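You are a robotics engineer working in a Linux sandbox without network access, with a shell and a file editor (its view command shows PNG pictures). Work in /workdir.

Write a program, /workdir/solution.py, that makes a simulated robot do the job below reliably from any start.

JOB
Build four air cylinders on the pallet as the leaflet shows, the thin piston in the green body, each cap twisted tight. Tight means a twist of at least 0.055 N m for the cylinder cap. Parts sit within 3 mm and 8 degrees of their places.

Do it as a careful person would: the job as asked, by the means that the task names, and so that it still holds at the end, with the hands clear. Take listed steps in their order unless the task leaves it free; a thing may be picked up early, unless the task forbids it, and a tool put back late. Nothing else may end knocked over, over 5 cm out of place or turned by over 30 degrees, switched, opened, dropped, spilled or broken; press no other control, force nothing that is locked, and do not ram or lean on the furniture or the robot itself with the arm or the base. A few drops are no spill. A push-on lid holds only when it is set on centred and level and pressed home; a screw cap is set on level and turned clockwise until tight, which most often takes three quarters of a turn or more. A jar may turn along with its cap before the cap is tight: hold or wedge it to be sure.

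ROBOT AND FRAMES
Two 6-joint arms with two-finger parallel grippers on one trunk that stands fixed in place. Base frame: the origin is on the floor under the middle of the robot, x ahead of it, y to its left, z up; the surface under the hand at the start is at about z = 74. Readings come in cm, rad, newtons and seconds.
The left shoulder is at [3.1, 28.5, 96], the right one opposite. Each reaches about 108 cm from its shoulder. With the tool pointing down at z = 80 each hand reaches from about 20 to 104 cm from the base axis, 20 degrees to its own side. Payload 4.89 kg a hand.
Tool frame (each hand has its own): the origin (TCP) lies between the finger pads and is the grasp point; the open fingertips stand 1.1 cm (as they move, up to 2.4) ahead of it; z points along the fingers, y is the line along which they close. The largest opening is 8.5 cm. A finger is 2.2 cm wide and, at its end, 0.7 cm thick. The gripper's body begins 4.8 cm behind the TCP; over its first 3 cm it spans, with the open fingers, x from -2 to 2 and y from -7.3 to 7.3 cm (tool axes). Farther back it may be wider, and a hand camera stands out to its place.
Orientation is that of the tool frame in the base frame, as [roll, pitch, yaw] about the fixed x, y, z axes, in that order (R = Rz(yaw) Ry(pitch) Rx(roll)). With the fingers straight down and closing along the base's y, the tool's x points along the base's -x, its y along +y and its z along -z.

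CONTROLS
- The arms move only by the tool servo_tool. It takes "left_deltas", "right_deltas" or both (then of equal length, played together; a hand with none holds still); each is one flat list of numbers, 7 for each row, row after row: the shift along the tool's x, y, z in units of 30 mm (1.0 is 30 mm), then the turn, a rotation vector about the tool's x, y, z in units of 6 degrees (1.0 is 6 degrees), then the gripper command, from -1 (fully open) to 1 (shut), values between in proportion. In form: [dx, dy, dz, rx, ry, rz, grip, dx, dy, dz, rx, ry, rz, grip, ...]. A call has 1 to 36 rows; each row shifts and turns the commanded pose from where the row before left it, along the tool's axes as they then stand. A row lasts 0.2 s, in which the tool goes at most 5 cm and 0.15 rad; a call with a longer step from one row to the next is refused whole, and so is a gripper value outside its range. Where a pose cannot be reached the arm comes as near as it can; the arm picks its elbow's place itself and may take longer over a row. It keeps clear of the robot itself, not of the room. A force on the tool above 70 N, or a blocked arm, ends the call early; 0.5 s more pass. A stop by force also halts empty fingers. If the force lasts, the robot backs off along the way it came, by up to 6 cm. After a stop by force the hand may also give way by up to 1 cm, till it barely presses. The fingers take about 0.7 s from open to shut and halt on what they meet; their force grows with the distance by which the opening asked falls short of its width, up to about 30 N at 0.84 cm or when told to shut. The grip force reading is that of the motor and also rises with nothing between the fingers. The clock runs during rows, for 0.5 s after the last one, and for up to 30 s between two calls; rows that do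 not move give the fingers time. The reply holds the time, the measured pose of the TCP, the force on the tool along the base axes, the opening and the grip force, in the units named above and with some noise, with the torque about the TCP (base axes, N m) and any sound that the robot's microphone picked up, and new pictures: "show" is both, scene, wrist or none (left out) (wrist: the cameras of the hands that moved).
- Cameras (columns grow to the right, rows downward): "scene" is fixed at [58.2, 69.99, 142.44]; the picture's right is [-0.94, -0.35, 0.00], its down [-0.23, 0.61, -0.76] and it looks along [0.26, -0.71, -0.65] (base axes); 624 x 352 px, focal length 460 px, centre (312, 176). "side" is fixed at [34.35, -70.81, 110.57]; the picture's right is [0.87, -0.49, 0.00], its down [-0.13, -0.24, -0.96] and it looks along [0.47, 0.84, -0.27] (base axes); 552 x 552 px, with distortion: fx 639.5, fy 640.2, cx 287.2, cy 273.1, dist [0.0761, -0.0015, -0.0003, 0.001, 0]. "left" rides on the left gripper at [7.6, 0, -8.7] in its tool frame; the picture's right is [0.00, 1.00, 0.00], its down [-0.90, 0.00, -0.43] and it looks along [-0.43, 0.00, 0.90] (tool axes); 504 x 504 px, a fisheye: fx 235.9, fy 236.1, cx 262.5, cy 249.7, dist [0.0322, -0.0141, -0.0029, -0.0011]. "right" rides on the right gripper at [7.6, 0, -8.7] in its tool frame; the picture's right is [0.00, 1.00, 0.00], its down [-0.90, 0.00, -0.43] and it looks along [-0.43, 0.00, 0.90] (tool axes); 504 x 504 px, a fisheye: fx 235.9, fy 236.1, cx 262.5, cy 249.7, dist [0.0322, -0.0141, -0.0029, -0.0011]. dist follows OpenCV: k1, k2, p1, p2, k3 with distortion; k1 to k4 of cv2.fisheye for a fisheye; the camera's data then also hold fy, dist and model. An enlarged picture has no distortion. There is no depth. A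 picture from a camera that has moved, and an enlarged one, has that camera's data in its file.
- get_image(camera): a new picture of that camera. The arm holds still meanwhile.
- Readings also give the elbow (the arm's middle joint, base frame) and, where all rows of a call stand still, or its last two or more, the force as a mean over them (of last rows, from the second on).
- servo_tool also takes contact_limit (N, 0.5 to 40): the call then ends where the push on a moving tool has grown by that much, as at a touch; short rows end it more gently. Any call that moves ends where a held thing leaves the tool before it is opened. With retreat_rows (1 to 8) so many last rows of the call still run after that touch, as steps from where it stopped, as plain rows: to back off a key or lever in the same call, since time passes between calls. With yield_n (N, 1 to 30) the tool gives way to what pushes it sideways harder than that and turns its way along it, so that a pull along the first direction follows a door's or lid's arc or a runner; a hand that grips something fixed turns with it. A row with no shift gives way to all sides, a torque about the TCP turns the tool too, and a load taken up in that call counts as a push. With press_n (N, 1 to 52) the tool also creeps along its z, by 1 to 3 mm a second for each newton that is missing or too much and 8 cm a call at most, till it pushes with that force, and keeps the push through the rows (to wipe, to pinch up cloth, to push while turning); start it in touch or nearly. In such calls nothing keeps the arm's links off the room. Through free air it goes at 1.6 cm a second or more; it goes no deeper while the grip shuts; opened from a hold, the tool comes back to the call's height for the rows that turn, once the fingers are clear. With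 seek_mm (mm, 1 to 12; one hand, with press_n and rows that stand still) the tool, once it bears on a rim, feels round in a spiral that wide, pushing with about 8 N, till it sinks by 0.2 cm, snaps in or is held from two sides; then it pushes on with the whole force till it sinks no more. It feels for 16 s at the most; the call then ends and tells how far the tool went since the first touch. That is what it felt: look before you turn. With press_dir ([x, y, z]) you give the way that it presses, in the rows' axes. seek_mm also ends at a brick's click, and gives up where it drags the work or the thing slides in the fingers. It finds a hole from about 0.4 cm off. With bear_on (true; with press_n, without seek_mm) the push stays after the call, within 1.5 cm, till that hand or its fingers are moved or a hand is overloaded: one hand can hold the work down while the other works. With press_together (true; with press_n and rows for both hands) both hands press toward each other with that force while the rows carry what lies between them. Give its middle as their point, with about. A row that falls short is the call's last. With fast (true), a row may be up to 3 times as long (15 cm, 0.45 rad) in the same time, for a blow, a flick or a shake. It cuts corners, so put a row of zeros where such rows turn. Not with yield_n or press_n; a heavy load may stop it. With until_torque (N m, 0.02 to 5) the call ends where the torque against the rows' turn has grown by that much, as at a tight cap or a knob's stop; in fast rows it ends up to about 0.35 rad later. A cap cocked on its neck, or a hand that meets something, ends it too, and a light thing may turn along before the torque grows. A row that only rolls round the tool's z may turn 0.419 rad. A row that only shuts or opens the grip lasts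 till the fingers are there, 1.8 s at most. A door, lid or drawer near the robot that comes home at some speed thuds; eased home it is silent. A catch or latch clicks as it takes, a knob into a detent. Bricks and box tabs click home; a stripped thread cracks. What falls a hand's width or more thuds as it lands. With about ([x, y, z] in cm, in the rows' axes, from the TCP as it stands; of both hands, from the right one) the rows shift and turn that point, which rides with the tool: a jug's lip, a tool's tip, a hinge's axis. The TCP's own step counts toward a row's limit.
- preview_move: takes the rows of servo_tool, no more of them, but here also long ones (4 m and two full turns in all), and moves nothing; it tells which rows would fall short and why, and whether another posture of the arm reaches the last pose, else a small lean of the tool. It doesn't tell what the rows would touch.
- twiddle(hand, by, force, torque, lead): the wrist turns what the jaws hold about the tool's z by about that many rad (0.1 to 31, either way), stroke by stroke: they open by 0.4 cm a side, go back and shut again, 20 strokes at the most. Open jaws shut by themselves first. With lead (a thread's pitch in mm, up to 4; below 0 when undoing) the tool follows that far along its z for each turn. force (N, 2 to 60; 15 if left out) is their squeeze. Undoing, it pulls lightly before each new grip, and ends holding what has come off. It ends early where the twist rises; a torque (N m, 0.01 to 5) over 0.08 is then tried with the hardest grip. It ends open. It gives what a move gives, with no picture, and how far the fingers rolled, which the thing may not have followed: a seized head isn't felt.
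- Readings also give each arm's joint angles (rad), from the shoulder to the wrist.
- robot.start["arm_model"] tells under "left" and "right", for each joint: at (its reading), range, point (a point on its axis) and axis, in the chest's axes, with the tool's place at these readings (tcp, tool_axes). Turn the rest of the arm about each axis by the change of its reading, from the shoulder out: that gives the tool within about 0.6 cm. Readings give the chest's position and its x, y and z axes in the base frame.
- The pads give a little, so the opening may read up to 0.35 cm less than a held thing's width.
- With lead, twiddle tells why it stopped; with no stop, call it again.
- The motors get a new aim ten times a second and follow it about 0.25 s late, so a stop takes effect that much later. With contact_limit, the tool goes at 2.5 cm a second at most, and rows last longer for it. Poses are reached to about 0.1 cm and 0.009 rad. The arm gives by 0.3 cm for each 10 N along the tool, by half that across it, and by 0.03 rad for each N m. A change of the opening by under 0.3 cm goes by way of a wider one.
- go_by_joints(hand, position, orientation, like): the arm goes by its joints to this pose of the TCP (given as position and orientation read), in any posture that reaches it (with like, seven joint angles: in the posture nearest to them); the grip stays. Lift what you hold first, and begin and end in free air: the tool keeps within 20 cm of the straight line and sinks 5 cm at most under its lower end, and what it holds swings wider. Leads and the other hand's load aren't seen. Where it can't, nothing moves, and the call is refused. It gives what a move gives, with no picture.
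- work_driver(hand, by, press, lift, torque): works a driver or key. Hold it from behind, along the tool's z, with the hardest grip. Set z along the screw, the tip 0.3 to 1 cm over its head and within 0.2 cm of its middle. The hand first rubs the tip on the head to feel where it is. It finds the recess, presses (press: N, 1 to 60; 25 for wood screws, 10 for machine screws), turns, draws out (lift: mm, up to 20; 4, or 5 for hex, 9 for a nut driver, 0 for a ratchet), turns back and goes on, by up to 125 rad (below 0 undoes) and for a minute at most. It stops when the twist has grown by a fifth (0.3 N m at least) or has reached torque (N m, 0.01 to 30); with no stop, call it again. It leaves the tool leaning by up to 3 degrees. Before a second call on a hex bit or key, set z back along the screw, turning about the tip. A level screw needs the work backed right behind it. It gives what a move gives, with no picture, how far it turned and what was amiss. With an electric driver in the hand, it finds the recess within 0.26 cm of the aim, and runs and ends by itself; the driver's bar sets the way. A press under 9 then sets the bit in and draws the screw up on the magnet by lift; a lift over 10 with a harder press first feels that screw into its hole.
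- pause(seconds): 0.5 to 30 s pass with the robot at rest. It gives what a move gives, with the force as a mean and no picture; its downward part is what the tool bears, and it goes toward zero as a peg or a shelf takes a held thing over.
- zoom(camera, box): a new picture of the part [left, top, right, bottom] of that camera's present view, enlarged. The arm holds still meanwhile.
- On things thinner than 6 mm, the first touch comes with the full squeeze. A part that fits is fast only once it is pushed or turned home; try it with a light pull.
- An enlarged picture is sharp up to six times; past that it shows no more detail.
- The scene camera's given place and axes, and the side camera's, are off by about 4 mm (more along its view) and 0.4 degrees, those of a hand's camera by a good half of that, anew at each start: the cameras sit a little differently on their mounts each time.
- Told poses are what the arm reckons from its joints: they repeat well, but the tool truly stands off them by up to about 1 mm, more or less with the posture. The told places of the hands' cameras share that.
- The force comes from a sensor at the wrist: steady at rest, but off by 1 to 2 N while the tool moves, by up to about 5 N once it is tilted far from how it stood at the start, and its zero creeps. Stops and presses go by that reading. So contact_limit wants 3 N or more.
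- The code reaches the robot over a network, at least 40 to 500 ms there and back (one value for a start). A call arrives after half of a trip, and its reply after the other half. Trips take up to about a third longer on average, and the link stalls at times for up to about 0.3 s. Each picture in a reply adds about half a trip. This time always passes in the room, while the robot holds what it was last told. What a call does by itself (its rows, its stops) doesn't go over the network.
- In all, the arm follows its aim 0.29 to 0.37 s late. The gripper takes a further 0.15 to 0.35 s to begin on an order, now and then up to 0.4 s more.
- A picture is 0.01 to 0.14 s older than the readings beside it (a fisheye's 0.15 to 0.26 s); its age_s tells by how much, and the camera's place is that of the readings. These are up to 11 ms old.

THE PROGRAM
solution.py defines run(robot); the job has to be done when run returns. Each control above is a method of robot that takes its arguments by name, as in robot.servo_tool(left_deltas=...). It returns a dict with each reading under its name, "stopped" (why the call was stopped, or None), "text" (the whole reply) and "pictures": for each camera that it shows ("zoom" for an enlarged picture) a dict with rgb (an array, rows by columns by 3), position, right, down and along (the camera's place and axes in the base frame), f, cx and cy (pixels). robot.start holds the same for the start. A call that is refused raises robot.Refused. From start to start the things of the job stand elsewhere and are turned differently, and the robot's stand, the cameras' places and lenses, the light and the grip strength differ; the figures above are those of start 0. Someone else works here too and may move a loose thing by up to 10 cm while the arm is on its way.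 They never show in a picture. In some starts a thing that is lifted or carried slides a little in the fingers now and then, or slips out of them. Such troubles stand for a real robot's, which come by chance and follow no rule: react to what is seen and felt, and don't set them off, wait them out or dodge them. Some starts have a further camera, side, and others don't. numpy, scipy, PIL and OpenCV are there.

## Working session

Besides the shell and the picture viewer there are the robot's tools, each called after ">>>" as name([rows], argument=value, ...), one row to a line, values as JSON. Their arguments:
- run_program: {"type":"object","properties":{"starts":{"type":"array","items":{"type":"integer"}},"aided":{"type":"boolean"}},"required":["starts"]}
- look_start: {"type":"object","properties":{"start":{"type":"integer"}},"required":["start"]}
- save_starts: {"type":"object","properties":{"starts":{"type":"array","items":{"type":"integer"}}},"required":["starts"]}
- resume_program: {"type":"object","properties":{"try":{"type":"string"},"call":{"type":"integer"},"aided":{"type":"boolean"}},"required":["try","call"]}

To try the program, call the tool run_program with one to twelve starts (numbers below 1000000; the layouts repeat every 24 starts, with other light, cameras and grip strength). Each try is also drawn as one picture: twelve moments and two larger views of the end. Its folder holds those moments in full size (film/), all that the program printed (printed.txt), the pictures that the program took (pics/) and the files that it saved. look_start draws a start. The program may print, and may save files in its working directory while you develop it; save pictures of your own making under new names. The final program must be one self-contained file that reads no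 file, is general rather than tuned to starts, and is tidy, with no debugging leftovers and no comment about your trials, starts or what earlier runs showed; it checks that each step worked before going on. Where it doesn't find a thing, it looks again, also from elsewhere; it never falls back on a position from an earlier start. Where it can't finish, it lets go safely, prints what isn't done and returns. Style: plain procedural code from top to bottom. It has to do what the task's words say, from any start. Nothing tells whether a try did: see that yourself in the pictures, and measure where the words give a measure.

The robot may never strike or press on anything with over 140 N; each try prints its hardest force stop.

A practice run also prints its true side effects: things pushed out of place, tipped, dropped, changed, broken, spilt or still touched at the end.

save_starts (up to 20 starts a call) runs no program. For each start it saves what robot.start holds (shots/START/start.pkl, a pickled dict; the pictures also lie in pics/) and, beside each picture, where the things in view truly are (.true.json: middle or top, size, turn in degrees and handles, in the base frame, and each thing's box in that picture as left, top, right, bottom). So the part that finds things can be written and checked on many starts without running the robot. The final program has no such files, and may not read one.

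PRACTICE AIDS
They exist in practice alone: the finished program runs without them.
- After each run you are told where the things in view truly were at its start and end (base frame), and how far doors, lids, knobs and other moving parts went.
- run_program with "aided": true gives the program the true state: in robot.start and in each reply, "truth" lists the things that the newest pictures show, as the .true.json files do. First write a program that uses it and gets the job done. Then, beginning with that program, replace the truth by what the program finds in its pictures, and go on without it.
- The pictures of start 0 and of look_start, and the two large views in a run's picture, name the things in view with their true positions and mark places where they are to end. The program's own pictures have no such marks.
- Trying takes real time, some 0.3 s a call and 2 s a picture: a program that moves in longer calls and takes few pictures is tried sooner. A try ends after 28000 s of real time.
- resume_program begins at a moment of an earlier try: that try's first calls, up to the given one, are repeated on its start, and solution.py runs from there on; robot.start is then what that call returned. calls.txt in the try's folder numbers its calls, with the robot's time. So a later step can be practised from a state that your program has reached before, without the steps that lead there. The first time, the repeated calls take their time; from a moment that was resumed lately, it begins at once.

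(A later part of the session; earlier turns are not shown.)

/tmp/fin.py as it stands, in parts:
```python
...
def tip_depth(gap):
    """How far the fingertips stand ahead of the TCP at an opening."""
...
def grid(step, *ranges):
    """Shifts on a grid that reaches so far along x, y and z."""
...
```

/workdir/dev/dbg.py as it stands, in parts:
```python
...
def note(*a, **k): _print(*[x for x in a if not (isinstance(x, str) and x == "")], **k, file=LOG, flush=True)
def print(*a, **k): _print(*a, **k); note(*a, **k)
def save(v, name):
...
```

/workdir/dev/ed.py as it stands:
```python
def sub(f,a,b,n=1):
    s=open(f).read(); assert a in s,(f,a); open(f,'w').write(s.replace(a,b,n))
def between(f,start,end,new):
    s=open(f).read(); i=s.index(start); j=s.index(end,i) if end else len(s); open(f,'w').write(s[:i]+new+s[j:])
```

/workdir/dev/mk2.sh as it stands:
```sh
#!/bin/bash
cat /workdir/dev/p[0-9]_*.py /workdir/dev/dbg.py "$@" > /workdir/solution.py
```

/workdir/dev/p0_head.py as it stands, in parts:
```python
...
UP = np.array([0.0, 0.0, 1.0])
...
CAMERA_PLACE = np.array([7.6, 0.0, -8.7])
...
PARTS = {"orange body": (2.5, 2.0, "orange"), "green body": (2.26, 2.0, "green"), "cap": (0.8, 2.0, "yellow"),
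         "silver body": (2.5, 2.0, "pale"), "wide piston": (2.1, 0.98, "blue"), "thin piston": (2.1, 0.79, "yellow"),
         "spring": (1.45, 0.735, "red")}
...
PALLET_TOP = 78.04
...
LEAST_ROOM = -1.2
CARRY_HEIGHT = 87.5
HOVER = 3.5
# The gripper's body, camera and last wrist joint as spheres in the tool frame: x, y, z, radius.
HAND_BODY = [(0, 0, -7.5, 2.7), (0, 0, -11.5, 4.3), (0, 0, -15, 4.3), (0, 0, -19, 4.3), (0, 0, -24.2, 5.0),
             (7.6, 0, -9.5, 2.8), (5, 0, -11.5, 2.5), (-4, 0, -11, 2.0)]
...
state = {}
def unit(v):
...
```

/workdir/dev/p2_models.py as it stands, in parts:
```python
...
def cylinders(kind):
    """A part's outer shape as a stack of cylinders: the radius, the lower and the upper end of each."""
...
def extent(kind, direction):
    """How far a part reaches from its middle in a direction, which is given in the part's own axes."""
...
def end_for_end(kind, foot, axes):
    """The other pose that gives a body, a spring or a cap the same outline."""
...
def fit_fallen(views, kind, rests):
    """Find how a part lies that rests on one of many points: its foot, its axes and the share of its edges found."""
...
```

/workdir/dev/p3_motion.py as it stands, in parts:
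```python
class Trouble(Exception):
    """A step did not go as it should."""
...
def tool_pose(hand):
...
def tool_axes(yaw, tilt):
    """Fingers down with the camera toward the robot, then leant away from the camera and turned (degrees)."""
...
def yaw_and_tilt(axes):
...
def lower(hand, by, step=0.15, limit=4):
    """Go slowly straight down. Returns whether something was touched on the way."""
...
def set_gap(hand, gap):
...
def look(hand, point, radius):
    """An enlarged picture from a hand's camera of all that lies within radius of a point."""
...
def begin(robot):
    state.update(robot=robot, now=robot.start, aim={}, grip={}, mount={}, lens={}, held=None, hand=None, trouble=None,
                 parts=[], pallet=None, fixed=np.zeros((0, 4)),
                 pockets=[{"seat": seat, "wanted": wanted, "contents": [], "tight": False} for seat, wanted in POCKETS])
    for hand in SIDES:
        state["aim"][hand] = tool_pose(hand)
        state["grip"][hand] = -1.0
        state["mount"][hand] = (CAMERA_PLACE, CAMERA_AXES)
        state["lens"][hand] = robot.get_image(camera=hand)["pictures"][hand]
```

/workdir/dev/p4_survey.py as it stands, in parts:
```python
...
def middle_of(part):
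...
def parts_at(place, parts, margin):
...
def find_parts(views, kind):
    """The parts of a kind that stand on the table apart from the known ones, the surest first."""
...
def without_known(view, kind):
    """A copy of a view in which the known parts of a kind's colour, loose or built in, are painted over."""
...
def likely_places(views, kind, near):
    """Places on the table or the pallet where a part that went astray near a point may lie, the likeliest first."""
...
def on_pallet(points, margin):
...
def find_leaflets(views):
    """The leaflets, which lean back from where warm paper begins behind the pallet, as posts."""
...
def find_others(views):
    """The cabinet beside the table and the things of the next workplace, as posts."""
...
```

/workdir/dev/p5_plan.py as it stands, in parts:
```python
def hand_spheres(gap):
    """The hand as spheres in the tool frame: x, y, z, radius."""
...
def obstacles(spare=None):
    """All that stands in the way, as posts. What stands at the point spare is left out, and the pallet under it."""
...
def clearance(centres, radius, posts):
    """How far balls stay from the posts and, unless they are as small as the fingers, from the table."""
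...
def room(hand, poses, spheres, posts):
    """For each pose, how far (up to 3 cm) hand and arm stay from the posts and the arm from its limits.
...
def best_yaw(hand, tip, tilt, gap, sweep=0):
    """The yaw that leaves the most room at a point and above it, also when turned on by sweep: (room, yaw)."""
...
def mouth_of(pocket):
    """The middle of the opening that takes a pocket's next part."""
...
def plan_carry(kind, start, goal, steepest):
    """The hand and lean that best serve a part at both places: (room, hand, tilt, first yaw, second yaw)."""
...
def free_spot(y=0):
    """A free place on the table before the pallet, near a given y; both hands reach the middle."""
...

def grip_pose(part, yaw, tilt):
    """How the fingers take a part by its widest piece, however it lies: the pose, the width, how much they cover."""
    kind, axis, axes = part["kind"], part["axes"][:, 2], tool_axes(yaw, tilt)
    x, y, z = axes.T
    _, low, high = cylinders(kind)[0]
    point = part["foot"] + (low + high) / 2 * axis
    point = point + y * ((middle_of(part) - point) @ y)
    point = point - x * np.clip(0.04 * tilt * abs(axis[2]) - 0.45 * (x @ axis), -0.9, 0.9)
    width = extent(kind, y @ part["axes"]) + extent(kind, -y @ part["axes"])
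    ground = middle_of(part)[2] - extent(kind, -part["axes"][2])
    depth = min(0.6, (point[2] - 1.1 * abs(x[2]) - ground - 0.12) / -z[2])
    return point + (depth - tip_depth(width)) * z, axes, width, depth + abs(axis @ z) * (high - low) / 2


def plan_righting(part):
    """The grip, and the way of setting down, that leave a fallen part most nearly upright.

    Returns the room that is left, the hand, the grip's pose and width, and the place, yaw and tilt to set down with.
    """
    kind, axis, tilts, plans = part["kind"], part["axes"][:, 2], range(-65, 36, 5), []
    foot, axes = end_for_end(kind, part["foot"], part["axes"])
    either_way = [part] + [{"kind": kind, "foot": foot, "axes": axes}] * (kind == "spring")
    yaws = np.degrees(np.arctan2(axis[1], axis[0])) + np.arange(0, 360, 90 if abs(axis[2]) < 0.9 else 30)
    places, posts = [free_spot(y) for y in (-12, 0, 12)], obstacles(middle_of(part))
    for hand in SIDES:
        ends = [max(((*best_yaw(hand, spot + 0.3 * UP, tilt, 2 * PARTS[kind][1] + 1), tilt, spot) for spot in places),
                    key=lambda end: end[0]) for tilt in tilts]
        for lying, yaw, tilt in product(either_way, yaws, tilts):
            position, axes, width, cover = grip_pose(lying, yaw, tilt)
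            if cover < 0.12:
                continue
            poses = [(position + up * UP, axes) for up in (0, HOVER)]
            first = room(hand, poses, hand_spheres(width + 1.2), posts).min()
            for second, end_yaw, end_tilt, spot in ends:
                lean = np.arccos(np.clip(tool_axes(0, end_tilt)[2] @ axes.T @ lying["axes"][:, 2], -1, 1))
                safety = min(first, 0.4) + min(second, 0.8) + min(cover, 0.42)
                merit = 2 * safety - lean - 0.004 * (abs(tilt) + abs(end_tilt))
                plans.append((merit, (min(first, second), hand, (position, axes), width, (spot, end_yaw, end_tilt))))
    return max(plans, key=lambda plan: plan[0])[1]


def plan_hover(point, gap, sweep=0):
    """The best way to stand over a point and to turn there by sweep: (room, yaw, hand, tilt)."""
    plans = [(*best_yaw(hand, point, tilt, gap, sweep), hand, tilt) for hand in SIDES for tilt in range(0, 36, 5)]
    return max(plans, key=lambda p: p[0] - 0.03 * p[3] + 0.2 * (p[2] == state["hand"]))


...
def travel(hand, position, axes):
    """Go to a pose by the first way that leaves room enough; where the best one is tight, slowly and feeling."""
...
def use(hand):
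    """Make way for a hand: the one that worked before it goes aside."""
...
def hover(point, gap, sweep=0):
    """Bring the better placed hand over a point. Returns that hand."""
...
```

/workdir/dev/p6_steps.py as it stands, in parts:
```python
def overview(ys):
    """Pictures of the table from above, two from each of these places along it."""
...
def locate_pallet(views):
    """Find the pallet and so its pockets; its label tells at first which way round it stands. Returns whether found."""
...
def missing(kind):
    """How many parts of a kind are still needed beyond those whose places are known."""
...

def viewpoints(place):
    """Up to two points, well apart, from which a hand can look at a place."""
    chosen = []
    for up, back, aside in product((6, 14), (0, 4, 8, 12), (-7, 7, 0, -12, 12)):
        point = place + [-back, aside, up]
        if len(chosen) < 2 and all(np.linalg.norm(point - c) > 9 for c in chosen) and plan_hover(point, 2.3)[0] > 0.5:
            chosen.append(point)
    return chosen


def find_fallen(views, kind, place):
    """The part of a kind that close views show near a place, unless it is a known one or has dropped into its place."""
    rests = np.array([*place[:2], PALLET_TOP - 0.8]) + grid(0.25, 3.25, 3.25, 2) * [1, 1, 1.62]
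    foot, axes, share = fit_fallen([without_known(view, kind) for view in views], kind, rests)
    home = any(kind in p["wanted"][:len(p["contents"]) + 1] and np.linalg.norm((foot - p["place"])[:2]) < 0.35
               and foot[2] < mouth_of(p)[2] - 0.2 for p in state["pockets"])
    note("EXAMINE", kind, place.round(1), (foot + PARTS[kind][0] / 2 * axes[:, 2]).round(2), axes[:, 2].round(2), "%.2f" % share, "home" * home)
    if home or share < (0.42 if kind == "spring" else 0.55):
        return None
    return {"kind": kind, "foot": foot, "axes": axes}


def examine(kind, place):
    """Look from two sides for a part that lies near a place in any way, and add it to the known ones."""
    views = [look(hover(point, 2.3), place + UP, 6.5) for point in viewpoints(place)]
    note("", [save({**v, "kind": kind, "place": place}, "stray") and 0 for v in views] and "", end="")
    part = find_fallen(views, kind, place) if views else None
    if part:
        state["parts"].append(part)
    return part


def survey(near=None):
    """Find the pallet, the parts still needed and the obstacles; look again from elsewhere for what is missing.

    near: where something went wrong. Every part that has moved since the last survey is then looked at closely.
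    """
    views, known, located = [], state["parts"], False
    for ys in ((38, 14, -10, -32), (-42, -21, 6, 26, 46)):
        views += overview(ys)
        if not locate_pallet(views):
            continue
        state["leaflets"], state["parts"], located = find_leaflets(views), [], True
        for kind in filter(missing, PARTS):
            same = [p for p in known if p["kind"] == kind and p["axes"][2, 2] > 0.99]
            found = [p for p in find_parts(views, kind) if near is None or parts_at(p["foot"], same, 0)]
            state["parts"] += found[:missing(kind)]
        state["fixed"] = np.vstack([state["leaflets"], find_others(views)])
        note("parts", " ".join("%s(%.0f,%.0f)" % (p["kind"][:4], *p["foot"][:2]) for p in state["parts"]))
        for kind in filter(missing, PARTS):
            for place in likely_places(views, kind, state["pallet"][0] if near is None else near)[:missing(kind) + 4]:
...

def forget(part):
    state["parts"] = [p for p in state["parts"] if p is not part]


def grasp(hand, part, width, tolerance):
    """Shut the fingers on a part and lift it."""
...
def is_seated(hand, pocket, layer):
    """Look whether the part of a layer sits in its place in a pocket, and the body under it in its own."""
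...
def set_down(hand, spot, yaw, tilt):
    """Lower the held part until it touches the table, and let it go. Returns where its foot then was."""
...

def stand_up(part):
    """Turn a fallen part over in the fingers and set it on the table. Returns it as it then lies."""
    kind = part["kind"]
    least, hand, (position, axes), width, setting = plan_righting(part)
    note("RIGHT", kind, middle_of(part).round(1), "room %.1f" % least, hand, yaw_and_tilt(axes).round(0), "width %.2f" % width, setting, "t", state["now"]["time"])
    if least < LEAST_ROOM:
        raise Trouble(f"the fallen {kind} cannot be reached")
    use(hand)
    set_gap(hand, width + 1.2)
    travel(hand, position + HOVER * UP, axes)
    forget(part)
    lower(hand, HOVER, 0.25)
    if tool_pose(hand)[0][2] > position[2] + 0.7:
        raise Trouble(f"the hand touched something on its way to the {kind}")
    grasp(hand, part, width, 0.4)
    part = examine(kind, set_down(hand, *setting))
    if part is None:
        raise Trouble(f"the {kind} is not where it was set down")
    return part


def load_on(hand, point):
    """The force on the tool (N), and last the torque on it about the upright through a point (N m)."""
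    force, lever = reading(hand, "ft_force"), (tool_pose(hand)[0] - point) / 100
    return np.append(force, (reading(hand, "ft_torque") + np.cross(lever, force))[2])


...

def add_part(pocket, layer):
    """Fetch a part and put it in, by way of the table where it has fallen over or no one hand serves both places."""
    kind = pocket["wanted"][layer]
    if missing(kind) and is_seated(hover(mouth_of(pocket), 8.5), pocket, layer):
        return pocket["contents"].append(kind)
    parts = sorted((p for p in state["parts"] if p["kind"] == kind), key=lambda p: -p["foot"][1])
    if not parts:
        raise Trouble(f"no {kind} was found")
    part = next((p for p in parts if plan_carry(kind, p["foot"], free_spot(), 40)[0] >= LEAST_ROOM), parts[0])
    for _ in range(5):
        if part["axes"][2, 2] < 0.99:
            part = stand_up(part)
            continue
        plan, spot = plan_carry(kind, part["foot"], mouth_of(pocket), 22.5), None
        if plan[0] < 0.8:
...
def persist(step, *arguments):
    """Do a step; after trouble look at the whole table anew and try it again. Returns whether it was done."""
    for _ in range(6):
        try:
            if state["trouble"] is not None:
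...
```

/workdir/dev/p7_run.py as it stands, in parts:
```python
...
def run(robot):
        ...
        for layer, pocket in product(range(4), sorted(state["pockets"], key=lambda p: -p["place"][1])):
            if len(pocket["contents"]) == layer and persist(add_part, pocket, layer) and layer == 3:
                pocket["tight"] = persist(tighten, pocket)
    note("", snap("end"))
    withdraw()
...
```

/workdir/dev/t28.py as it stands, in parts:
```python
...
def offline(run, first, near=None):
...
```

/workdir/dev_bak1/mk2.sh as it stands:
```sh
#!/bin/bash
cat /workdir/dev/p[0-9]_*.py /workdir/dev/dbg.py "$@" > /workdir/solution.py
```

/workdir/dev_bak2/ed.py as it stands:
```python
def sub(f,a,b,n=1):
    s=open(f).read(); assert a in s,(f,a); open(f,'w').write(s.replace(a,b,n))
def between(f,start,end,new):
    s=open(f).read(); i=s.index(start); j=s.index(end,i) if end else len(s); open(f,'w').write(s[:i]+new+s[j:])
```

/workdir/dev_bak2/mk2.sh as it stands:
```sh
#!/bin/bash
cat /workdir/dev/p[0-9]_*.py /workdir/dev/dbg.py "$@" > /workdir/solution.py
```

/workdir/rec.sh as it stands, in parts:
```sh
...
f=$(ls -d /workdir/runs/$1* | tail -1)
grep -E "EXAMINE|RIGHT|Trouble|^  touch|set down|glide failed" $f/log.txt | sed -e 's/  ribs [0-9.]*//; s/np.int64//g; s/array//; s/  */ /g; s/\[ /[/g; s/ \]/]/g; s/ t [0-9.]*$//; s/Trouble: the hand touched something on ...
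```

View /workdir/m.png

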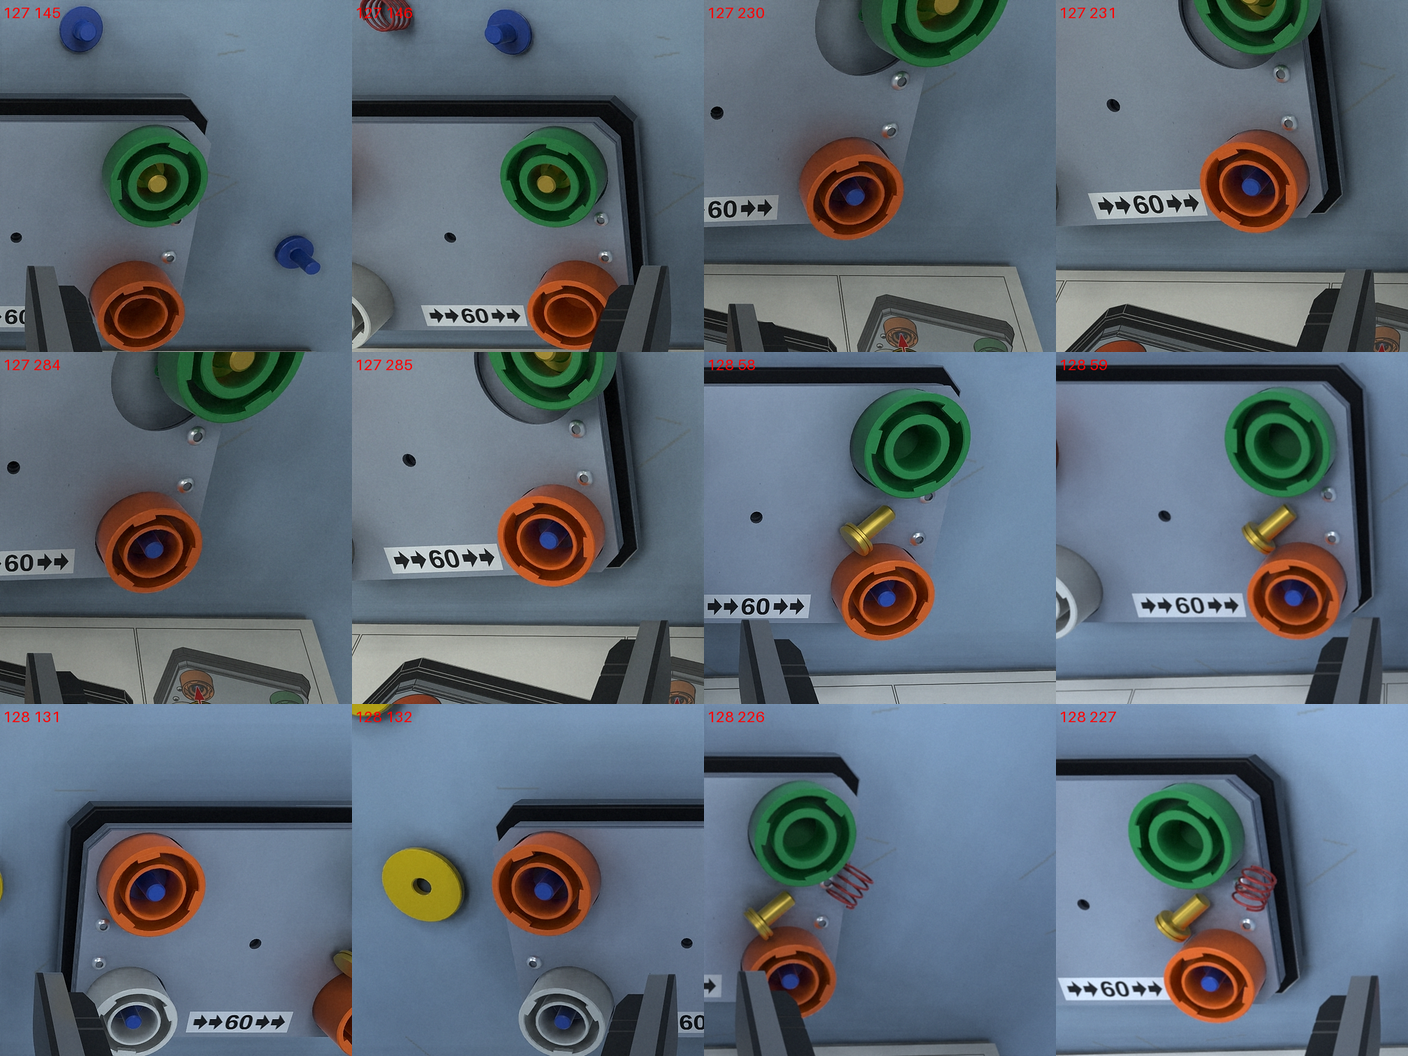

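```bash
cd /workdir; rm -rf dev_bak3; mkdir dev_bak3; cp dev/p*.py dev_bak3/; cd dev; cat > x.py <<'EOF'
from ed import *
# ---- planning
between("p5_plan.py", "def grip_pose(", "def plan_hover(", '''def grip_pose(part, yaw, tilt):
    """How the fingers take a part by its widest piece, however it lies: the pose, the width, how much they cover."""
    kind, axis, middle, axes = part["kind"], part["axes"][:, 2], middle_of(part), tool_axes(yaw, tilt)
    x, y, z = axes.T
    _, low, high = cylinders(kind)[0]
    point = part["foot"] + (low + high) / 2 * axis
    point = point + y * ((middle - point) @ y)
    point = point - x * np.clip(0.04 * tilt * abs(axis[2]) - 0.45 * (x @ axis), -0.9, 0.9)
    width = extent(kind, y @ part["axes"]) + extent(kind, -y @ part["axes"])
    rims = [mouth_of(p)[2] for p in state["pockets"] if p["contents"] and np.linalg.norm((p["place"] - middle)[:2]) < 1]
    ground = max([middle[2] - extent(kind, -part["axes"][2]), *rims])
    depth = min(0.6, (point[2] - 1.1 * abs(x[2]) - ground - 0.12) / -z[2])
    return point + (depth - tip_depth(width)) * z, axes, width, depth + abs(axis @ z) * (high - low) / 2


def grips_on(part, hand):
    """The grips by which a hand can take a fallen part: (merit, room, pose, width, opening).

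    A square grip, centred and wide open, is best; the others serve where there is no room for it or it has failed.
    """
    axis, posts = part["axes"][:, 2], obstacles(middle_of(part))
    for yaw in np.degrees(np.arctan2(axis[1], axis[0])) + np.arange(0, 360, 15):
        grips, (aside, across, _) = [], tool_axes(yaw, 0).T
        for tilt in TILTS:
            position, axes, width, cover = grip_pose(part, yaw, tilt)
            merit = 2 * min(cover, 0.42) - 0.004 * abs(tilt) - 2 * min((axis @ across) ** 2, 1 - (axis @ across) ** 2)
            grips += [(merit - abs(s), position + s * aside, axes) for s in (0, -0.55, 0.55) if cover > 0.12]
        for slack in (1.2, 0.5) * bool(grips):
            poses = [(position + up * UP, axes) for _, position, axes in grips for up in (0, HOVER)]
            rooms = room(hand, poses, hand_spheres(width + slack), posts).reshape(-1, 2).min(axis=1)
            for (merit, position, axes), left in zip(grips, rooms):
                merit += 0.8 * slack + 2 * min(left, 0.4) + 6 * min(left, 0.1) - failures_at(position, axes)
                yield merit, left, (position, axes), width, width + slack


def failures_at(position, axes=None):
    """How many grips have failed near a place; with axes, only those that were turned much like that."""
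    return sum(np.linalg.norm(position - p) < 4 and (axes is None or np.trace(axes.T @ a) > 2.8)
               for p, a in state["failed"])


def plan_righting(part):
    """The grip, and the way of setting down, that leave a fallen part most nearly upright.

    Returns the room that is left, the hand, the grip, and the place, yaw and tilt to set down with.
    """
    kind, plans = part["kind"], []
    foot, axes = end_for_end(kind, part["foot"], part["axes"])
    either_way = [part] + [{"kind": kind, "foot": foot, "axes": axes}] * (kind == "spring")
    places, ups = [free_spot(y) for y in (-12, 0, 12)], np.array([tool_axes(0, tilt)[2] for tilt in TILTS])
    for hand in SIDES:
        ends = [max(((*best_yaw(hand, spot + 0.3 * UP, tilt, 2 * PARTS[kind][1] + 1), tilt, spot) for spot in places),
                    key=lambda end: end[0]) for tilt in TILTS]
        ease = np.array([2 * min(left, 0.8) - 0.004 * abs(tilt) for left, _, tilt, _ in ends])
        for lying in either_way:
            for merit, first, (position, axes), *widths in grips_on(lying, hand):
                merits = merit + ease - np.arccos(np.clip(ups @ axes.T @ lying["axes"][:, 2], -1, 1))
                second, yaw, tilt, spot = ends[np.argmax(merits)]
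                plans.append((merits.max(), (min(first, second), hand, (position, axes, *widths), (spot, yaw, tilt))))
    return max(plans, key=lambda plan: plan[0], default=(0, (-np.inf, None, None, None)))[1]


def viewpoints(place):
    """Up to three poses, each with its hand, that show a place from different sides, past fingers and other things."""
    target, posts, options, chosen = place + 0.8 * UP, obstacles(), [], []
    for yaw, tilt, aside, distance in product(range(-90, 91, 30), (-30, -5, 20), (-0.45, 0, 0.45), (19, 26)):
        axes = tool_axes(yaw, tilt)
        sight = axes @ unit(np.array([-0.15, aside, 1]))
        clear = np.minimum(clearance(target - np.outer(np.arange(1, 7), sight), 0, posts), 2).mean()
        options.append((1.5 * clear - 0.003 * abs(yaw) - 0.05 * distance - 2 * abs(sight[2] + 0.9), sight,
                        (target - distance * sight - axes @ CAMERA_PLACE, axes)))
    rooms = {hand: room(hand, [pose for _, _, pose in options], hand_spheres(2.3), posts) for hand in SIDES}
    options = [(merit + 0.3 * (hand == state["hand"]), sight, hand, pose)
               for hand in SIDES for (merit, sight, pose), left in zip(options, rooms[hand]) if left > 1]
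    for _ in range(3 * bool(options)):
        chosen.append(max(options, key=lambda o: o[0] + sum(
            3 * min(np.linalg.norm(o[1] - c[1]), 0.6) + 0.3 * (o[2] == c[2]) for c in chosen)))
    return [(hand, pose) for _, _, hand, pose in chosen]


''')
sub("p0_head.py", "HOVER = 3.5\n", "HOVER = 3.5\nTILTS = range(-65, 36, 5)\n")
sub("p3_motion.py", '''parts=[], pallet=None, fixed=np.zeros((0, 4)),''', '''parts=[], pallet=None, fixed=np.zeros((0, 4)), mapped=False, failed=[],''')
between("p6_steps.py", "def viewpoints(", "def forget(", '''def find_fallen(views, kind, place):
    """The part of a kind that close views show near a place, unless it is a known one or has dropped into its place.

    Among the things of the next workplace, some of which look alike, it has to be seen more surely.
    """
    rests = np.array([*place[:2], PALLET_TOP - 0.8]) + grid(0.25, 3.25, 3.25, 2) * [1, 1, 1.62]
    foot, axes, share = fit_fallen([without_known(view, kind) for view in views], kind, rests)
    home = any(kind in p["wanted"][:len(p["contents"]) + 1] and np.linalg.norm((foot - p["place"])[:2]) < 0.35
               and foot[2] < mouth_of(p)[2] - 0.2 for p in state["pockets"])
    strange = state["mapped"] and np.hypot(*(state["fixed"][:, :2] - foot[:2]).T).min() < 1.5
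    note("EXAMINE", kind, place.round(1), (foot + PARTS[kind][0] / 2 * axes[:, 2]).round(2), axes[:, 2].round(2), "%.2f" % share, "home" * home, "strange" * int(strange))
    if home or share < (0.42 if kind == "spring" else 0.55) + 0.17 * strange:
        return None
    return {"kind": kind, "foot": foot, "axes": axes}


def examine(kind, place):
    """Look from several sides for a part that lies near a place in any way, and add it to the known ones."""
    views = []
    for hand, pose in viewpoints(place):
        use(hand)
        set_gap(hand, 2.3)
        travel(hand, *pose)
        views.append(look(hand, place + UP, 6.5))
    note("", [save({**v, "kind": kind, "place": place}, "stray") and 0 for v in views] and "", end="")
    part = find_fallen(views, kind, place) if views else None
    if part:
        state["parts"].append(part)
    return part


def has_dropped_in(pocket):
    """If a part of the kind that a pocket needs next is missing, look whether it has dropped into its place there."""
    layer = len(pocket["contents"])
    if layer == 4 or not missing(pocket["wanted"][layer]):
        return False
    if is_seated(hover(mouth_of(pocket), 8.5), pocket, layer):
        pocket["contents"].append(pocket["wanted"][layer])
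    return len(pocket["contents"]) > layer


def map_obstacles(views):
    """Take all that is no part as an obstacle, for good once every part has been found."""
    if not state["mapped"]:
        state["fixed"] = np.vstack([state["leaflets"], find_others(views)])
        state["mapped"] = not any(map(missing, PARTS))


def survey(near=None):
    """Find the pallet, the parts still needed and the obstacles; look again from elsewhere for what is missing.

    near: where something went wrong. Every part that has moved since the last survey is then looked at closely.
    """
    views, known, located = [], state["parts"], False
    for ys in ((38, 14, -10, -32), (-42, -21, 6, 26, 46)):
        views += overview(ys)
        if not locate_pallet(views):
            continue
        state["leaflets"], state["parts"], located = find_leaflets(views), [], True
        for kind in filter(missing, PARTS):
            same = [p for p in known if p["kind"] == kind and p["axes"][2, 2] > 0.99]
            found = [p for p in find_parts(views, kind) if near is None or parts_at(p["foot"], same, 0)]
            state["parts"] += found[:missing(kind)]
        map_obstacles(views)
        note("parts", " ".join("%s(%.0f,%.0f)" % (p["kind"][:4], *p["foot"][:2]) for p in state["parts"]))
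        for pocket in state["pockets"]:
            if near is not None and np.linalg.norm((pocket["place"] - near)[:2]) < 12:
                has_dropped_in(pocket)
        for kind in filter(missing, PARTS):
            for place in likely_places(views, kind, state["pallet"][0] if near is None else near)[:missing(kind) + 4]:
                if examine(kind, place) and not missing(kind):
                    break
            map_obstacles(views)
        if not any(map(missing, PARTS)):
            break
    if not located:
        raise Trouble("the pallet was not found")


''')
between("p6_steps.py", "def stand_up(", "def load_on(", '''def stand_up(part):
    """Turn a fallen part over in the fingers and set it on the table. Returns it as it then lies."""
    kind = part["kind"]
    least, hand, grip, setting = plan_righting(part)
    if least < LEAST_ROOM:
        raise Trouble(f"the fallen {kind} cannot be reached")
    position, axes, width, opening = grip
    note("RIGHT", kind, middle_of(part).round(1), "room %.1f" % least, hand, yaw_and_tilt(axes).round(0), "width %.2f %.2f" % (width, opening), setting, "t", state["now"]["time"])
    state["failed"].append((position, axes))
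    use(hand)
    set_gap(hand, opening)
    travel(hand, position + HOVER * UP, axes)
    forget(part)
    lower(hand, HOVER, 0.25)
    if tool_pose(hand)[0][2] > position[2] + 0.7:
        raise Trouble(f"the hand touched something on its way to the {kind}")
    grasp(hand, part, width - 0.3, 0.7)
    state["failed"].pop()
    part = examine(kind, set_down(hand, *setting))
    if part is None:
        raise Trouble(f"the {kind} is not where it was set down")
    return part


''')
between("p6_steps.py", "def add_part(", "    for _ in range(5):\n        if part[", '''def choose_part(kind):
    """The part of a kind to take next: one that can be had, and first of all one that lies in the way on the pallet."""
    parts = [p for p in state["parts"] if p["kind"] == kind]
    if not parts:
        raise Trouble(f"no {kind} was found")
    parts.sort(key=lambda p: (failures_at(middle_of(p)) > 4, not on_pallet(p["foot"], 0), -p["foot"][1]))
    return next((p for p in parts if plan_carry(kind, p["foot"], free_spot(), 40)[0] >= LEAST_ROOM), parts[0])


def add_part(pocket, layer):
    """Fetch a part and put it in, by way of the table where it has fallen over or no one hand serves both places."""
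    if len(pocket["contents"]) != layer or has_dropped_in(pocket):
        return
    kind = pocket["wanted"][layer]
    part = choose_part(kind)
''')
sub("p6_steps.py", "    for _ in range(6):\n        try:", "    for _ in range(8):\n        try:")
sub("p7_run.py", '''            if len(pocket["contents"]) == layer and persist(add_part, pocket, layer) and layer == 3:
                pocket["tight"] = persist(tighten, pocket)''', '''            persist(add_part, pocket, layer)
            if layer == 3 and len(pocket["contents"]) == 4:
                pocket["tight"] = persist(tighten, pocket)''')
EOF
python3 x.py; grep -nE "EXAMINE|RIGHT|Trouble" ../runs/032_start123/log.txt | sed -e 's/  ribs [0-9.]*//; s/np.int64//g; s/array//; s/  */ /g' | cut -c1-150 | sed -n '1,40p' | grep -n spring | head -14;  grep -nE "EXAMINE|RIGHT|Trouble" ../runs/032_start120/log.txt | sed -e 's/  ribs [0-9.]*//; s/np.int64//g; s/array//; s/  */ /g' | cut -c1-150 | grep -E "#(88|89|13[01]) "; ls ../runs/032_start128 | sed -n '45,62p' | tr '\n' ' '
```

```text
5:112:Trouble: DROP spring.
6:119:#86 #87 EXAMINE spring [78.2 16.4 74. ] [78.04 16.45 75.26] [-0.87 0.49 -0.01] 0.55
7:120:RIGHT spring [78. 16.5 75.3] room 0.4 left [-30. 15.] width 1.47 (([ 68.179, -11.672, 74. ]), (70), -65) t 575.4
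8:122:Trouble: the fingers missed the spring.
9:129:#97 #98 EXAMINE spring [78.2 16.4 74. ] [78.2 16.37 75.07] [-0.87 0.5 -0.01] 0.64
10:130:RIGHT spring [78.2 16.4 75.1] room 0.4 left [-30. 25.] width 1.47 (([ 68.169, -11.573, 74. ]), (70), -65) t 656.0
11:132:Trouble: the fingers missed the spring.
12:139:#108 #109 EXAMINE spring [79.1 16.1 74. ] [78.84 16.28 75.34] [ 1. -0.04 0.01] 0.76
13:140:RIGHT spring [78.8 16.3 75.3] room -0.4 left [-2. 20.] width 1.47 (([ 68.175, -11.613, 74. ]), (70), -65) t 739.6
14:141:Trouble: the hand touched something on its way to the spring.
15:148:#119 #120 EXAMINE spring [79.1 16.1 74. ] [78.83 16.27 75.35] [ 1. -0.04 0.01] 0.77
16:149:RIGHT spring [78.8 16.3 75.3] room -0.4 left [-2. 20.] width 1.47 (([ 68.172, -11.601, 74. ]), (70), -65) t 811.5
17:150:Trouble: the hand touched something on its way to the spring.
18:157:#130 #131 EXAMINE spring [79.1 16.1 74. ] [78.84 16.28 75.35] [ 1. -0.04 0.01] 0.76
108:#88 #89 EXAMINE wide piston [83. 14.6 74. ] [82.26 15.04 75.73] [-0.64 0.32 0.7 ] 0.45
160:#130 #131 EXAMINE wide piston [ 84. -42.5 74. ] [ 84.49 -43.18 74.68] [-0.63 -0.71 -0.32] 0.55
045_ins.pkl 046_done.pkl 047_pick.pkl 048_pick.pkl 049_trouble_scene.png 050_tile.pkl 051_tile.pkl 052_tile.pkl 053_tile.pkl 054_tile.pkl 055_tile.pkl 056_tile.pkl 057_tile.pkl 058_stray.pkl 059_stray.pkl 060_trouble_scene.png 061_tile.pkl 062_tile.pkl 
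```

```bash
cd /workdir/dev; grep -n "^def " p5_plan.py p6_steps.py | tr '\n' ' ' | cut -c1-2500; echo; sed -n '/^def run/,$p' p7_run.py; ls ../runs/032_start123 | sed -n '108,121p' | tr '\n' ' '; echo; ls ../runs/032_start120 | sed -n '78,90p' | tr '\n' ' '
cat > t29.py <<'EOF'
from t28 import *
import time
def case(run, first, kind, mid, axis, place):
    V=offline(run, first); state["failed"]=[]; state["mapped"]=True
    axis=unit(np.array(axis,float)); R=Rotation.align_vectors([axis],[UP])[0].as_matrix()
    part={"kind":kind,"foot":np.array(mid)-PARTS[kind][0]/2*axis,"axes":R}
    t=time.time(); vp=viewpoints(np.array(place,float))
    for h,(p,a) in vp: print("  view",h,p.round(1),yaw_and_tilt(a).round(0),"eye-place",(p+a@CAMERA_PLACE-place).round(1))
    print("  %.1fs"%(time.time()-t))
    state["parts"]=state["parts"]+[part]; state["fixed"]=np.vstack([state["leaflets"],find_others(V)])
    for k in range(3):
        t=time.time(); least,h,g,s=plan_righting(part)
        print("  plan room %.2f"%least,h,g[0].round(2),yaw_and_tilt(g[1]).round(0),"w %.2f %.2f"%g[2:],s[0].round(0),s[1:],"%.1fs"%(time.time()-t))
        state["failed"].append(g[:2])
case("032_start128",50,"thin piston",[83.62,2.89,78.91],[-.58,.77,-.26],[84,2.2,78.04])
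case("032_start128",216,"spring",[82.44,6.08,78.85],[-.88,.48,0],[82.4,6.2,78.04])
case("032_start123",100,"spring",[78.84,16.28,74.74],[1,-.04,0],[79.1,16.1,74])
case("032_start127",205,"wide piston",[89.8,21.77,74.8],[-.54,-.76,-.3],[90.1,22,74])
EOF
python3 t29.py
```

```text
p5_plan.py:1:def hand_spheres(gap): p5_plan.py:9:def obstacles(spare=None): p5_plan.py:21:def clearance(centres, radius, posts): p5_plan.py:31:def room(hand, poses, spheres, posts): p5_plan.py:55:def tip_pose(tip, yaw, tilt, gap): p5_plan.py:61:def best_yaw(hand, tip, tilt, gap, sweep=0): p5_plan.py:71:def grip_height(kind): p5_plan.py:75:def mouth_of(pocket): p5_plan.py:81:def plan_carry(kind, start, goal, steepest): p5_plan.py:96:def free_spot(y=0): p5_plan.py:104:def grip_pose(part, yaw, tilt): p5_plan.py:119:def grips_on(part, hand): p5_plan.py:139:def failures_at(position, axes=None): p5_plan.py:145:def plan_righting(part): p5_plan.py:166:def viewpoints(place): p5_plan.py:184:def plan_hover(point, gap, sweep=0): p5_plan.py:190:def ways(start, goal): p5_plan.py:203:def travel(hand, position, axes): p5_plan.py:221:def park(hand): p5_plan.py:225:def use(hand): p5_plan.py:232:def hover(point, gap, sweep=0): p6_steps.py:1:def overview(ys): p6_steps.py:15:def locate_pallet(views): p6_steps.py:34:def missing(kind): p6_steps.py:40:def find_fallen(views, kind, place): p6_steps.py:56:def examine(kind, place): p6_steps.py:71:def has_dropped_in(pocket): p6_steps.py:81:def map_obstacles(views): p6_steps.py:88:def survey(near=None): p6_steps.py:119:def forget(part): p6_steps.py:123:def grasp(hand, part, width, tolerance): p6_steps.py:135:def pick(hand, part, yaw, tilt): p6_steps.py:160:def held_foot(hand): p6_steps.py:165:def see_held(hand, view): p6_steps.py:181:def see_mouth(view, pocket, reach): p6_steps.py:198:def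 bring_over(hand, point): p6_steps.py:213:def let_go(hand): p6_steps.py:219:def sink(hand, mouth, least, most): p6_steps.py:231:def is_seated(hand, pocket, layer): p6_steps.py:251:def insert(hand, pocket, yaw, tilt): p6_steps.py:279:def set_down(hand, spot, yaw, tilt): p6_steps.py:291:def stand_up(part): p6_steps.py:315:def load_on(hand, point): p6_steps.py:321:def bear(hand, middle, force, degrees=0, ease=0): p6_steps.py:330:def tighten(pocket): p6_steps.py:356:def choose_part(kind): p6_steps.py:365:def add_part(pocket, layer): p6_steps.py:393:def recover(): p6_steps.py:405:def persist(step, *arguments): 

def run(robot):
    begin(robot)
    if persist(prepare):
        for layer, pocket in product(range(4), sorted(state["pockets"], key=lambda p: -p["place"][1])):
            persist(add_part, pocket, layer)
            if layer == 3 and len(pocket["contents"]) == 4:
                pocket["tight"] = persist(tighten, pocket)
    note("", snap("end"))
    withdraw()
    report()


108_stray.pkl 109_stray.pkl 110_trouble_scene.png 111_tile.pkl 112_tile.pkl 113_tile.pkl 114_tile.pkl 115_tile.pkl 116_tile.pkl 117_tile.pkl 118_tile.pkl 119_stray.pkl 120_stray.pkl 121_trouble_scene.png 
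078_pick.pkl 079_trouble_scene.png 080_tile.pkl 081_tile.pkl 082_tile.pkl 083_tile.pkl 084_tile.pkl 085_tile.pkl 086_tile.pkl 087_tile.pkl 088_stray.pkl 089_stray.pkl 090_stray.pkl pallet [83.522 -1.9   78.04 ] 0.85
  view right [85.1 -7.4 86.8] [-30.  -5.] eye-place [-4.8 -6.2 18.1]
  view right [84.9  1.7 90. ] [-30.  20.] eye-place [-7.9  4.5 17.5]
  view right [91.6 -0.1 88.5] [60. 20.] eye-place [  2.5 -11.   16.1]
  0.2s
  plan room 0.42 left [83.69  2.9  80.9 ] [7. 5.] w 2.40 3.60 [68. 14. 74.] (np.int64(-80), -65) 3.2s
  plan room 0.39 left [83.58  2.88 80.94] [-173.  -10.] w 2.40 3.60 [ 68. -24.  74.] (np.int64(0), 35) 3.3s
  plan room 0.42 left [83.69  2.9  80.9 ] [7. 5.] w 2.40 3.60 [68. 14. 74.] (np.int64(-80), -65) 3.3s
pallet [83.518 -1.891 78.04 ] 0.87
  view left [88.1 13.9 86.8] [-0. -5.] eye-place [-1.1  7.7 18.1]
  view left [90.1 11.9 86.8] [90. -5.] eye-place [ 7.7 -1.1 18.1]
  view left [83.4  6.2 90. ] [-0. 20.] eye-place [-9.1  0.  17.5]
  0.1s
  plan room 0.26 left [82.68  7.06 80.81] [-104.   10.] w 1.78 2.98 [ 68. -24.  74.] (np.int64(45), -20) 3.3s
  plan room 0.26 left [82.68  7.06 80.81] [ 76. -10.] w 1.78 2.98 [ 68. -24.  74.] (np.int64(0), 20) 3.3s
  plan room 0.16 left [82.12  5.75 80.81] [-134.  -10.] w 1.78 2.28 [ 68. -24.  74.] (np.int64(0), 20) 3.5s
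pallet [84.175  6.387 78.04 ] 0.77
  view left [84.8 23.8 82.8] [-0. -5.] eye-place [-1.1  7.7 18.1]
  view left [76.8 23.7 84.5] [30. 20.] eye-place [-11.    2.5  16.1]
  view left [86.8 14.3 84.5] [-90.  20.] eye-place [ 7.7  8.3 16.1]
  0.2s
  plan room 0.49 left [78.78 16.56 76.63] [-77.   5.] w 1.78 2.98 [ 68. -12.  74.] (np.int64(10), -25) 4.9s
  plan room 0.51 left [78.74 16.73 76.7 ] [103. -10.] w 1.78 2.98 [ 68. -12.  74.] (np.int64(0), 20) 4.9s
  plan room 0.24 left [77.59 17.07 76.74] [-32.  15.] w 2.00 3.20 [ 68. -12.  74.] (np.int64(70), -65) 4.8s
pallet [87.997  8.285 78.04 ] 0.78
  view left [91.1 22.  85.9] [-0. 20.] eye-place [-9.1  0.  17.5]
  view left [95.5 27.8 84.5] [-30.  20.] eye-place [-3.3 10.8 16.1]
  view left [95.5 16.2 84.5] [30. 20.] eye-place [ -3.3 -10.8  16.1]
  0.2s
  plan room 0.41 left [89.83 21.82 76.8 ] [55. 15.] w 1.96 3.16 [ 78. -12.  74.] (np.int64(90), -60) 4.8s
  plan room 0.50 left [89.76 21.72 76.83] [-125.  -20.] w 1.96 3.16 [ 78. -12.  74.] (np.int64(0), 35) 4.8s
  plan room 0.93 left [90.22 22.36 76.96] [ 55. -15.] w 1.96 3.16 [ 78. -12.  74.] (np.int64(90), -60) 4.7s
```

```bash
cd /workdir/dev; cat > x.py <<'EOF'
from ed import *
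between("p5_plan.py", "def failures_at(", "def plan_righting(", '''def failures_at(position, across=None):
    """How many grips have failed near a place; with across, only those that closed along much the same line."""
    return sum(np.linalg.norm(position - p) < 4 and (across is None or abs(across @ line) > 0.94)
               for p, line in state["failed"])


''')
sub("p5_plan.py", "- failures_at(position, axes)", "- 1.2 * failures_at(position, across)")
sub("p5_plan.py", "abs(across @ line) > 0.94)\n               for p, line in", "abs(across @ y) > 0.94)\n               for p, y in")
sub("p6_steps.py", 'state["failed"].append((position, axes))', 'state["failed"].append((position, axes[:, 1]))')
sub("t29.py", 'state["failed"].append(g[:2])', 'state["failed"].append((g[0],g[1][:,1]))')
EOF
python3 x.py; cat >> t29.py <<'EOF'
V=offline("031_start103",11)
for pl in ([100,35,74],[104,25,74],[92,-38,74],[60,40,74],[55,-30,74],[97,6,74]):
    print(pl,[(h,(p+a@CAMERA_PLACE-pl).round(0).tolist()) for h,(p,a) in viewpoints(np.array(pl,float))])
EOF
python3 t29.py | grep -v view
```

```text
pallet [83.522 -1.9   78.04 ] 0.85
  0.2s
  plan room 0.42 left [83.69  2.9  80.9 ] [7. 5.] w 2.40 3.60 [68. 14. 74.] (np.int64(-80), -65) 3.2s
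  plan room 0.42 left [83.69  2.9  80.9 ] [7. 5.] w 2.40 3.60 [68. 14. 74.] (np.int64(-80), -65) 3.2s
  plan room 0.42 left [83.69  2.9  80.9 ] [7. 5.] w 2.40 3.60 [68. 14. 74.] (np.int64(-80), -65) 3.3s
pallet [83.518 -1.891 78.04 ] 0.87
  0.1s
  plan room 0.26 left [82.68  7.06 80.81] [-104.   10.] w 1.78 2.98 [ 68. -24.  74.] (np.int64(45), -20) 3.4s
  plan room 0.16 left [82.12  5.75 80.81] [-134.  -10.] w 1.78 2.28 [ 68. -24.  74.] (np.int64(0), 20) 3.5s
  plan room 0.20 left [83.38  6.1  80.66] [-179.   -0.] w 2.00 2.50 [68. 12. 74.] (np.int64(-80), -65) 3.5s
pallet [84.175  6.387 78.04 ] 0.77
  0.2s
  plan room 0.49 left [78.78 16.56 76.63] [-77.   5.] w 1.78 2.98 [ 68. -12.  74.] (np.int64(10), -25) 4.8s
  plan room 0.24 left [77.59 17.07 76.74] [-32.  15.] w 2.00 3.20 [ 68. -12.  74.] (np.int64(70), -65) 4.9s
  plan room 0.49 left [78.78 16.56 76.63] [-77.   5.] w 1.78 2.98 [ 68. -12.  74.] (np.int64(10), -25) 5.0s
pallet [87.997  8.285 78.04 ] 0.78
  0.2s
  plan room 0.41 left [89.83 21.82 76.8 ] [55. 15.] w 1.96 3.16 [ 78. -12.  74.] (np.int64(90), -60) 5.0s
  plan room 0.92 left [89.8  21.78 76.79] [85. 15.] w 2.20 3.40 [ 78. -12.  74.] (np.int64(90), -60) 4.9s
  plan room 0.50 left [90.   21.86 76.83] [25.  5.] w 2.20 3.40 [ 78. -12.  74.] (np.int64(90), -60) 5.0s
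pallet [88.462  7.97  78.04 ] 0.96
[100, 35, 74] [('left', [-9.0, 0.0, 17.0]), ('left', [-8.0, -8.0, 16.0]), ('left', [-6.0, 11.0, 24.0])]
[104, 25, 74] [('left', [-11.0, 3.0, 16.0]), ('left', [-11.0, -3.0, 16.0]), ('left', [-11.0, 11.0, 22.0])]
[92, -38, 74] [('right', [3.0, 11.0, 16.0]), ('right', [-3.0, 11.0, 16.0]), ('right', [-9.0, 0.0, 17.0])]
[60, 40, 74] [('right', [-8.0, -8.0, 16.0]), ('right', [3.0, -6.0, 18.0]), ('right', [-11.0, 1.0, 25.0])]
[55, -30, 74] [('right', [-1.0, 8.0, 18.0]), ('right', [-1.0, -8.0, 18.0]), ('right', [-9.0, 0.0, 17.0])]
[97, 6, 74] [('left', [-8.0, -1.0, 18.0]), ('left', [-8.0, 8.0, 16.0]), ('right', [-11.0, -11.0, 22.0])]
```

```bash
cd /workdir/dev; ./mk2.sh e20.py; python3 -m pyflakes ../solution.py 2>/dev/null | head; python3 -c "import ast;ast.parse(open('/workdir/solution.py').read())"
```

```text
(no output)
```

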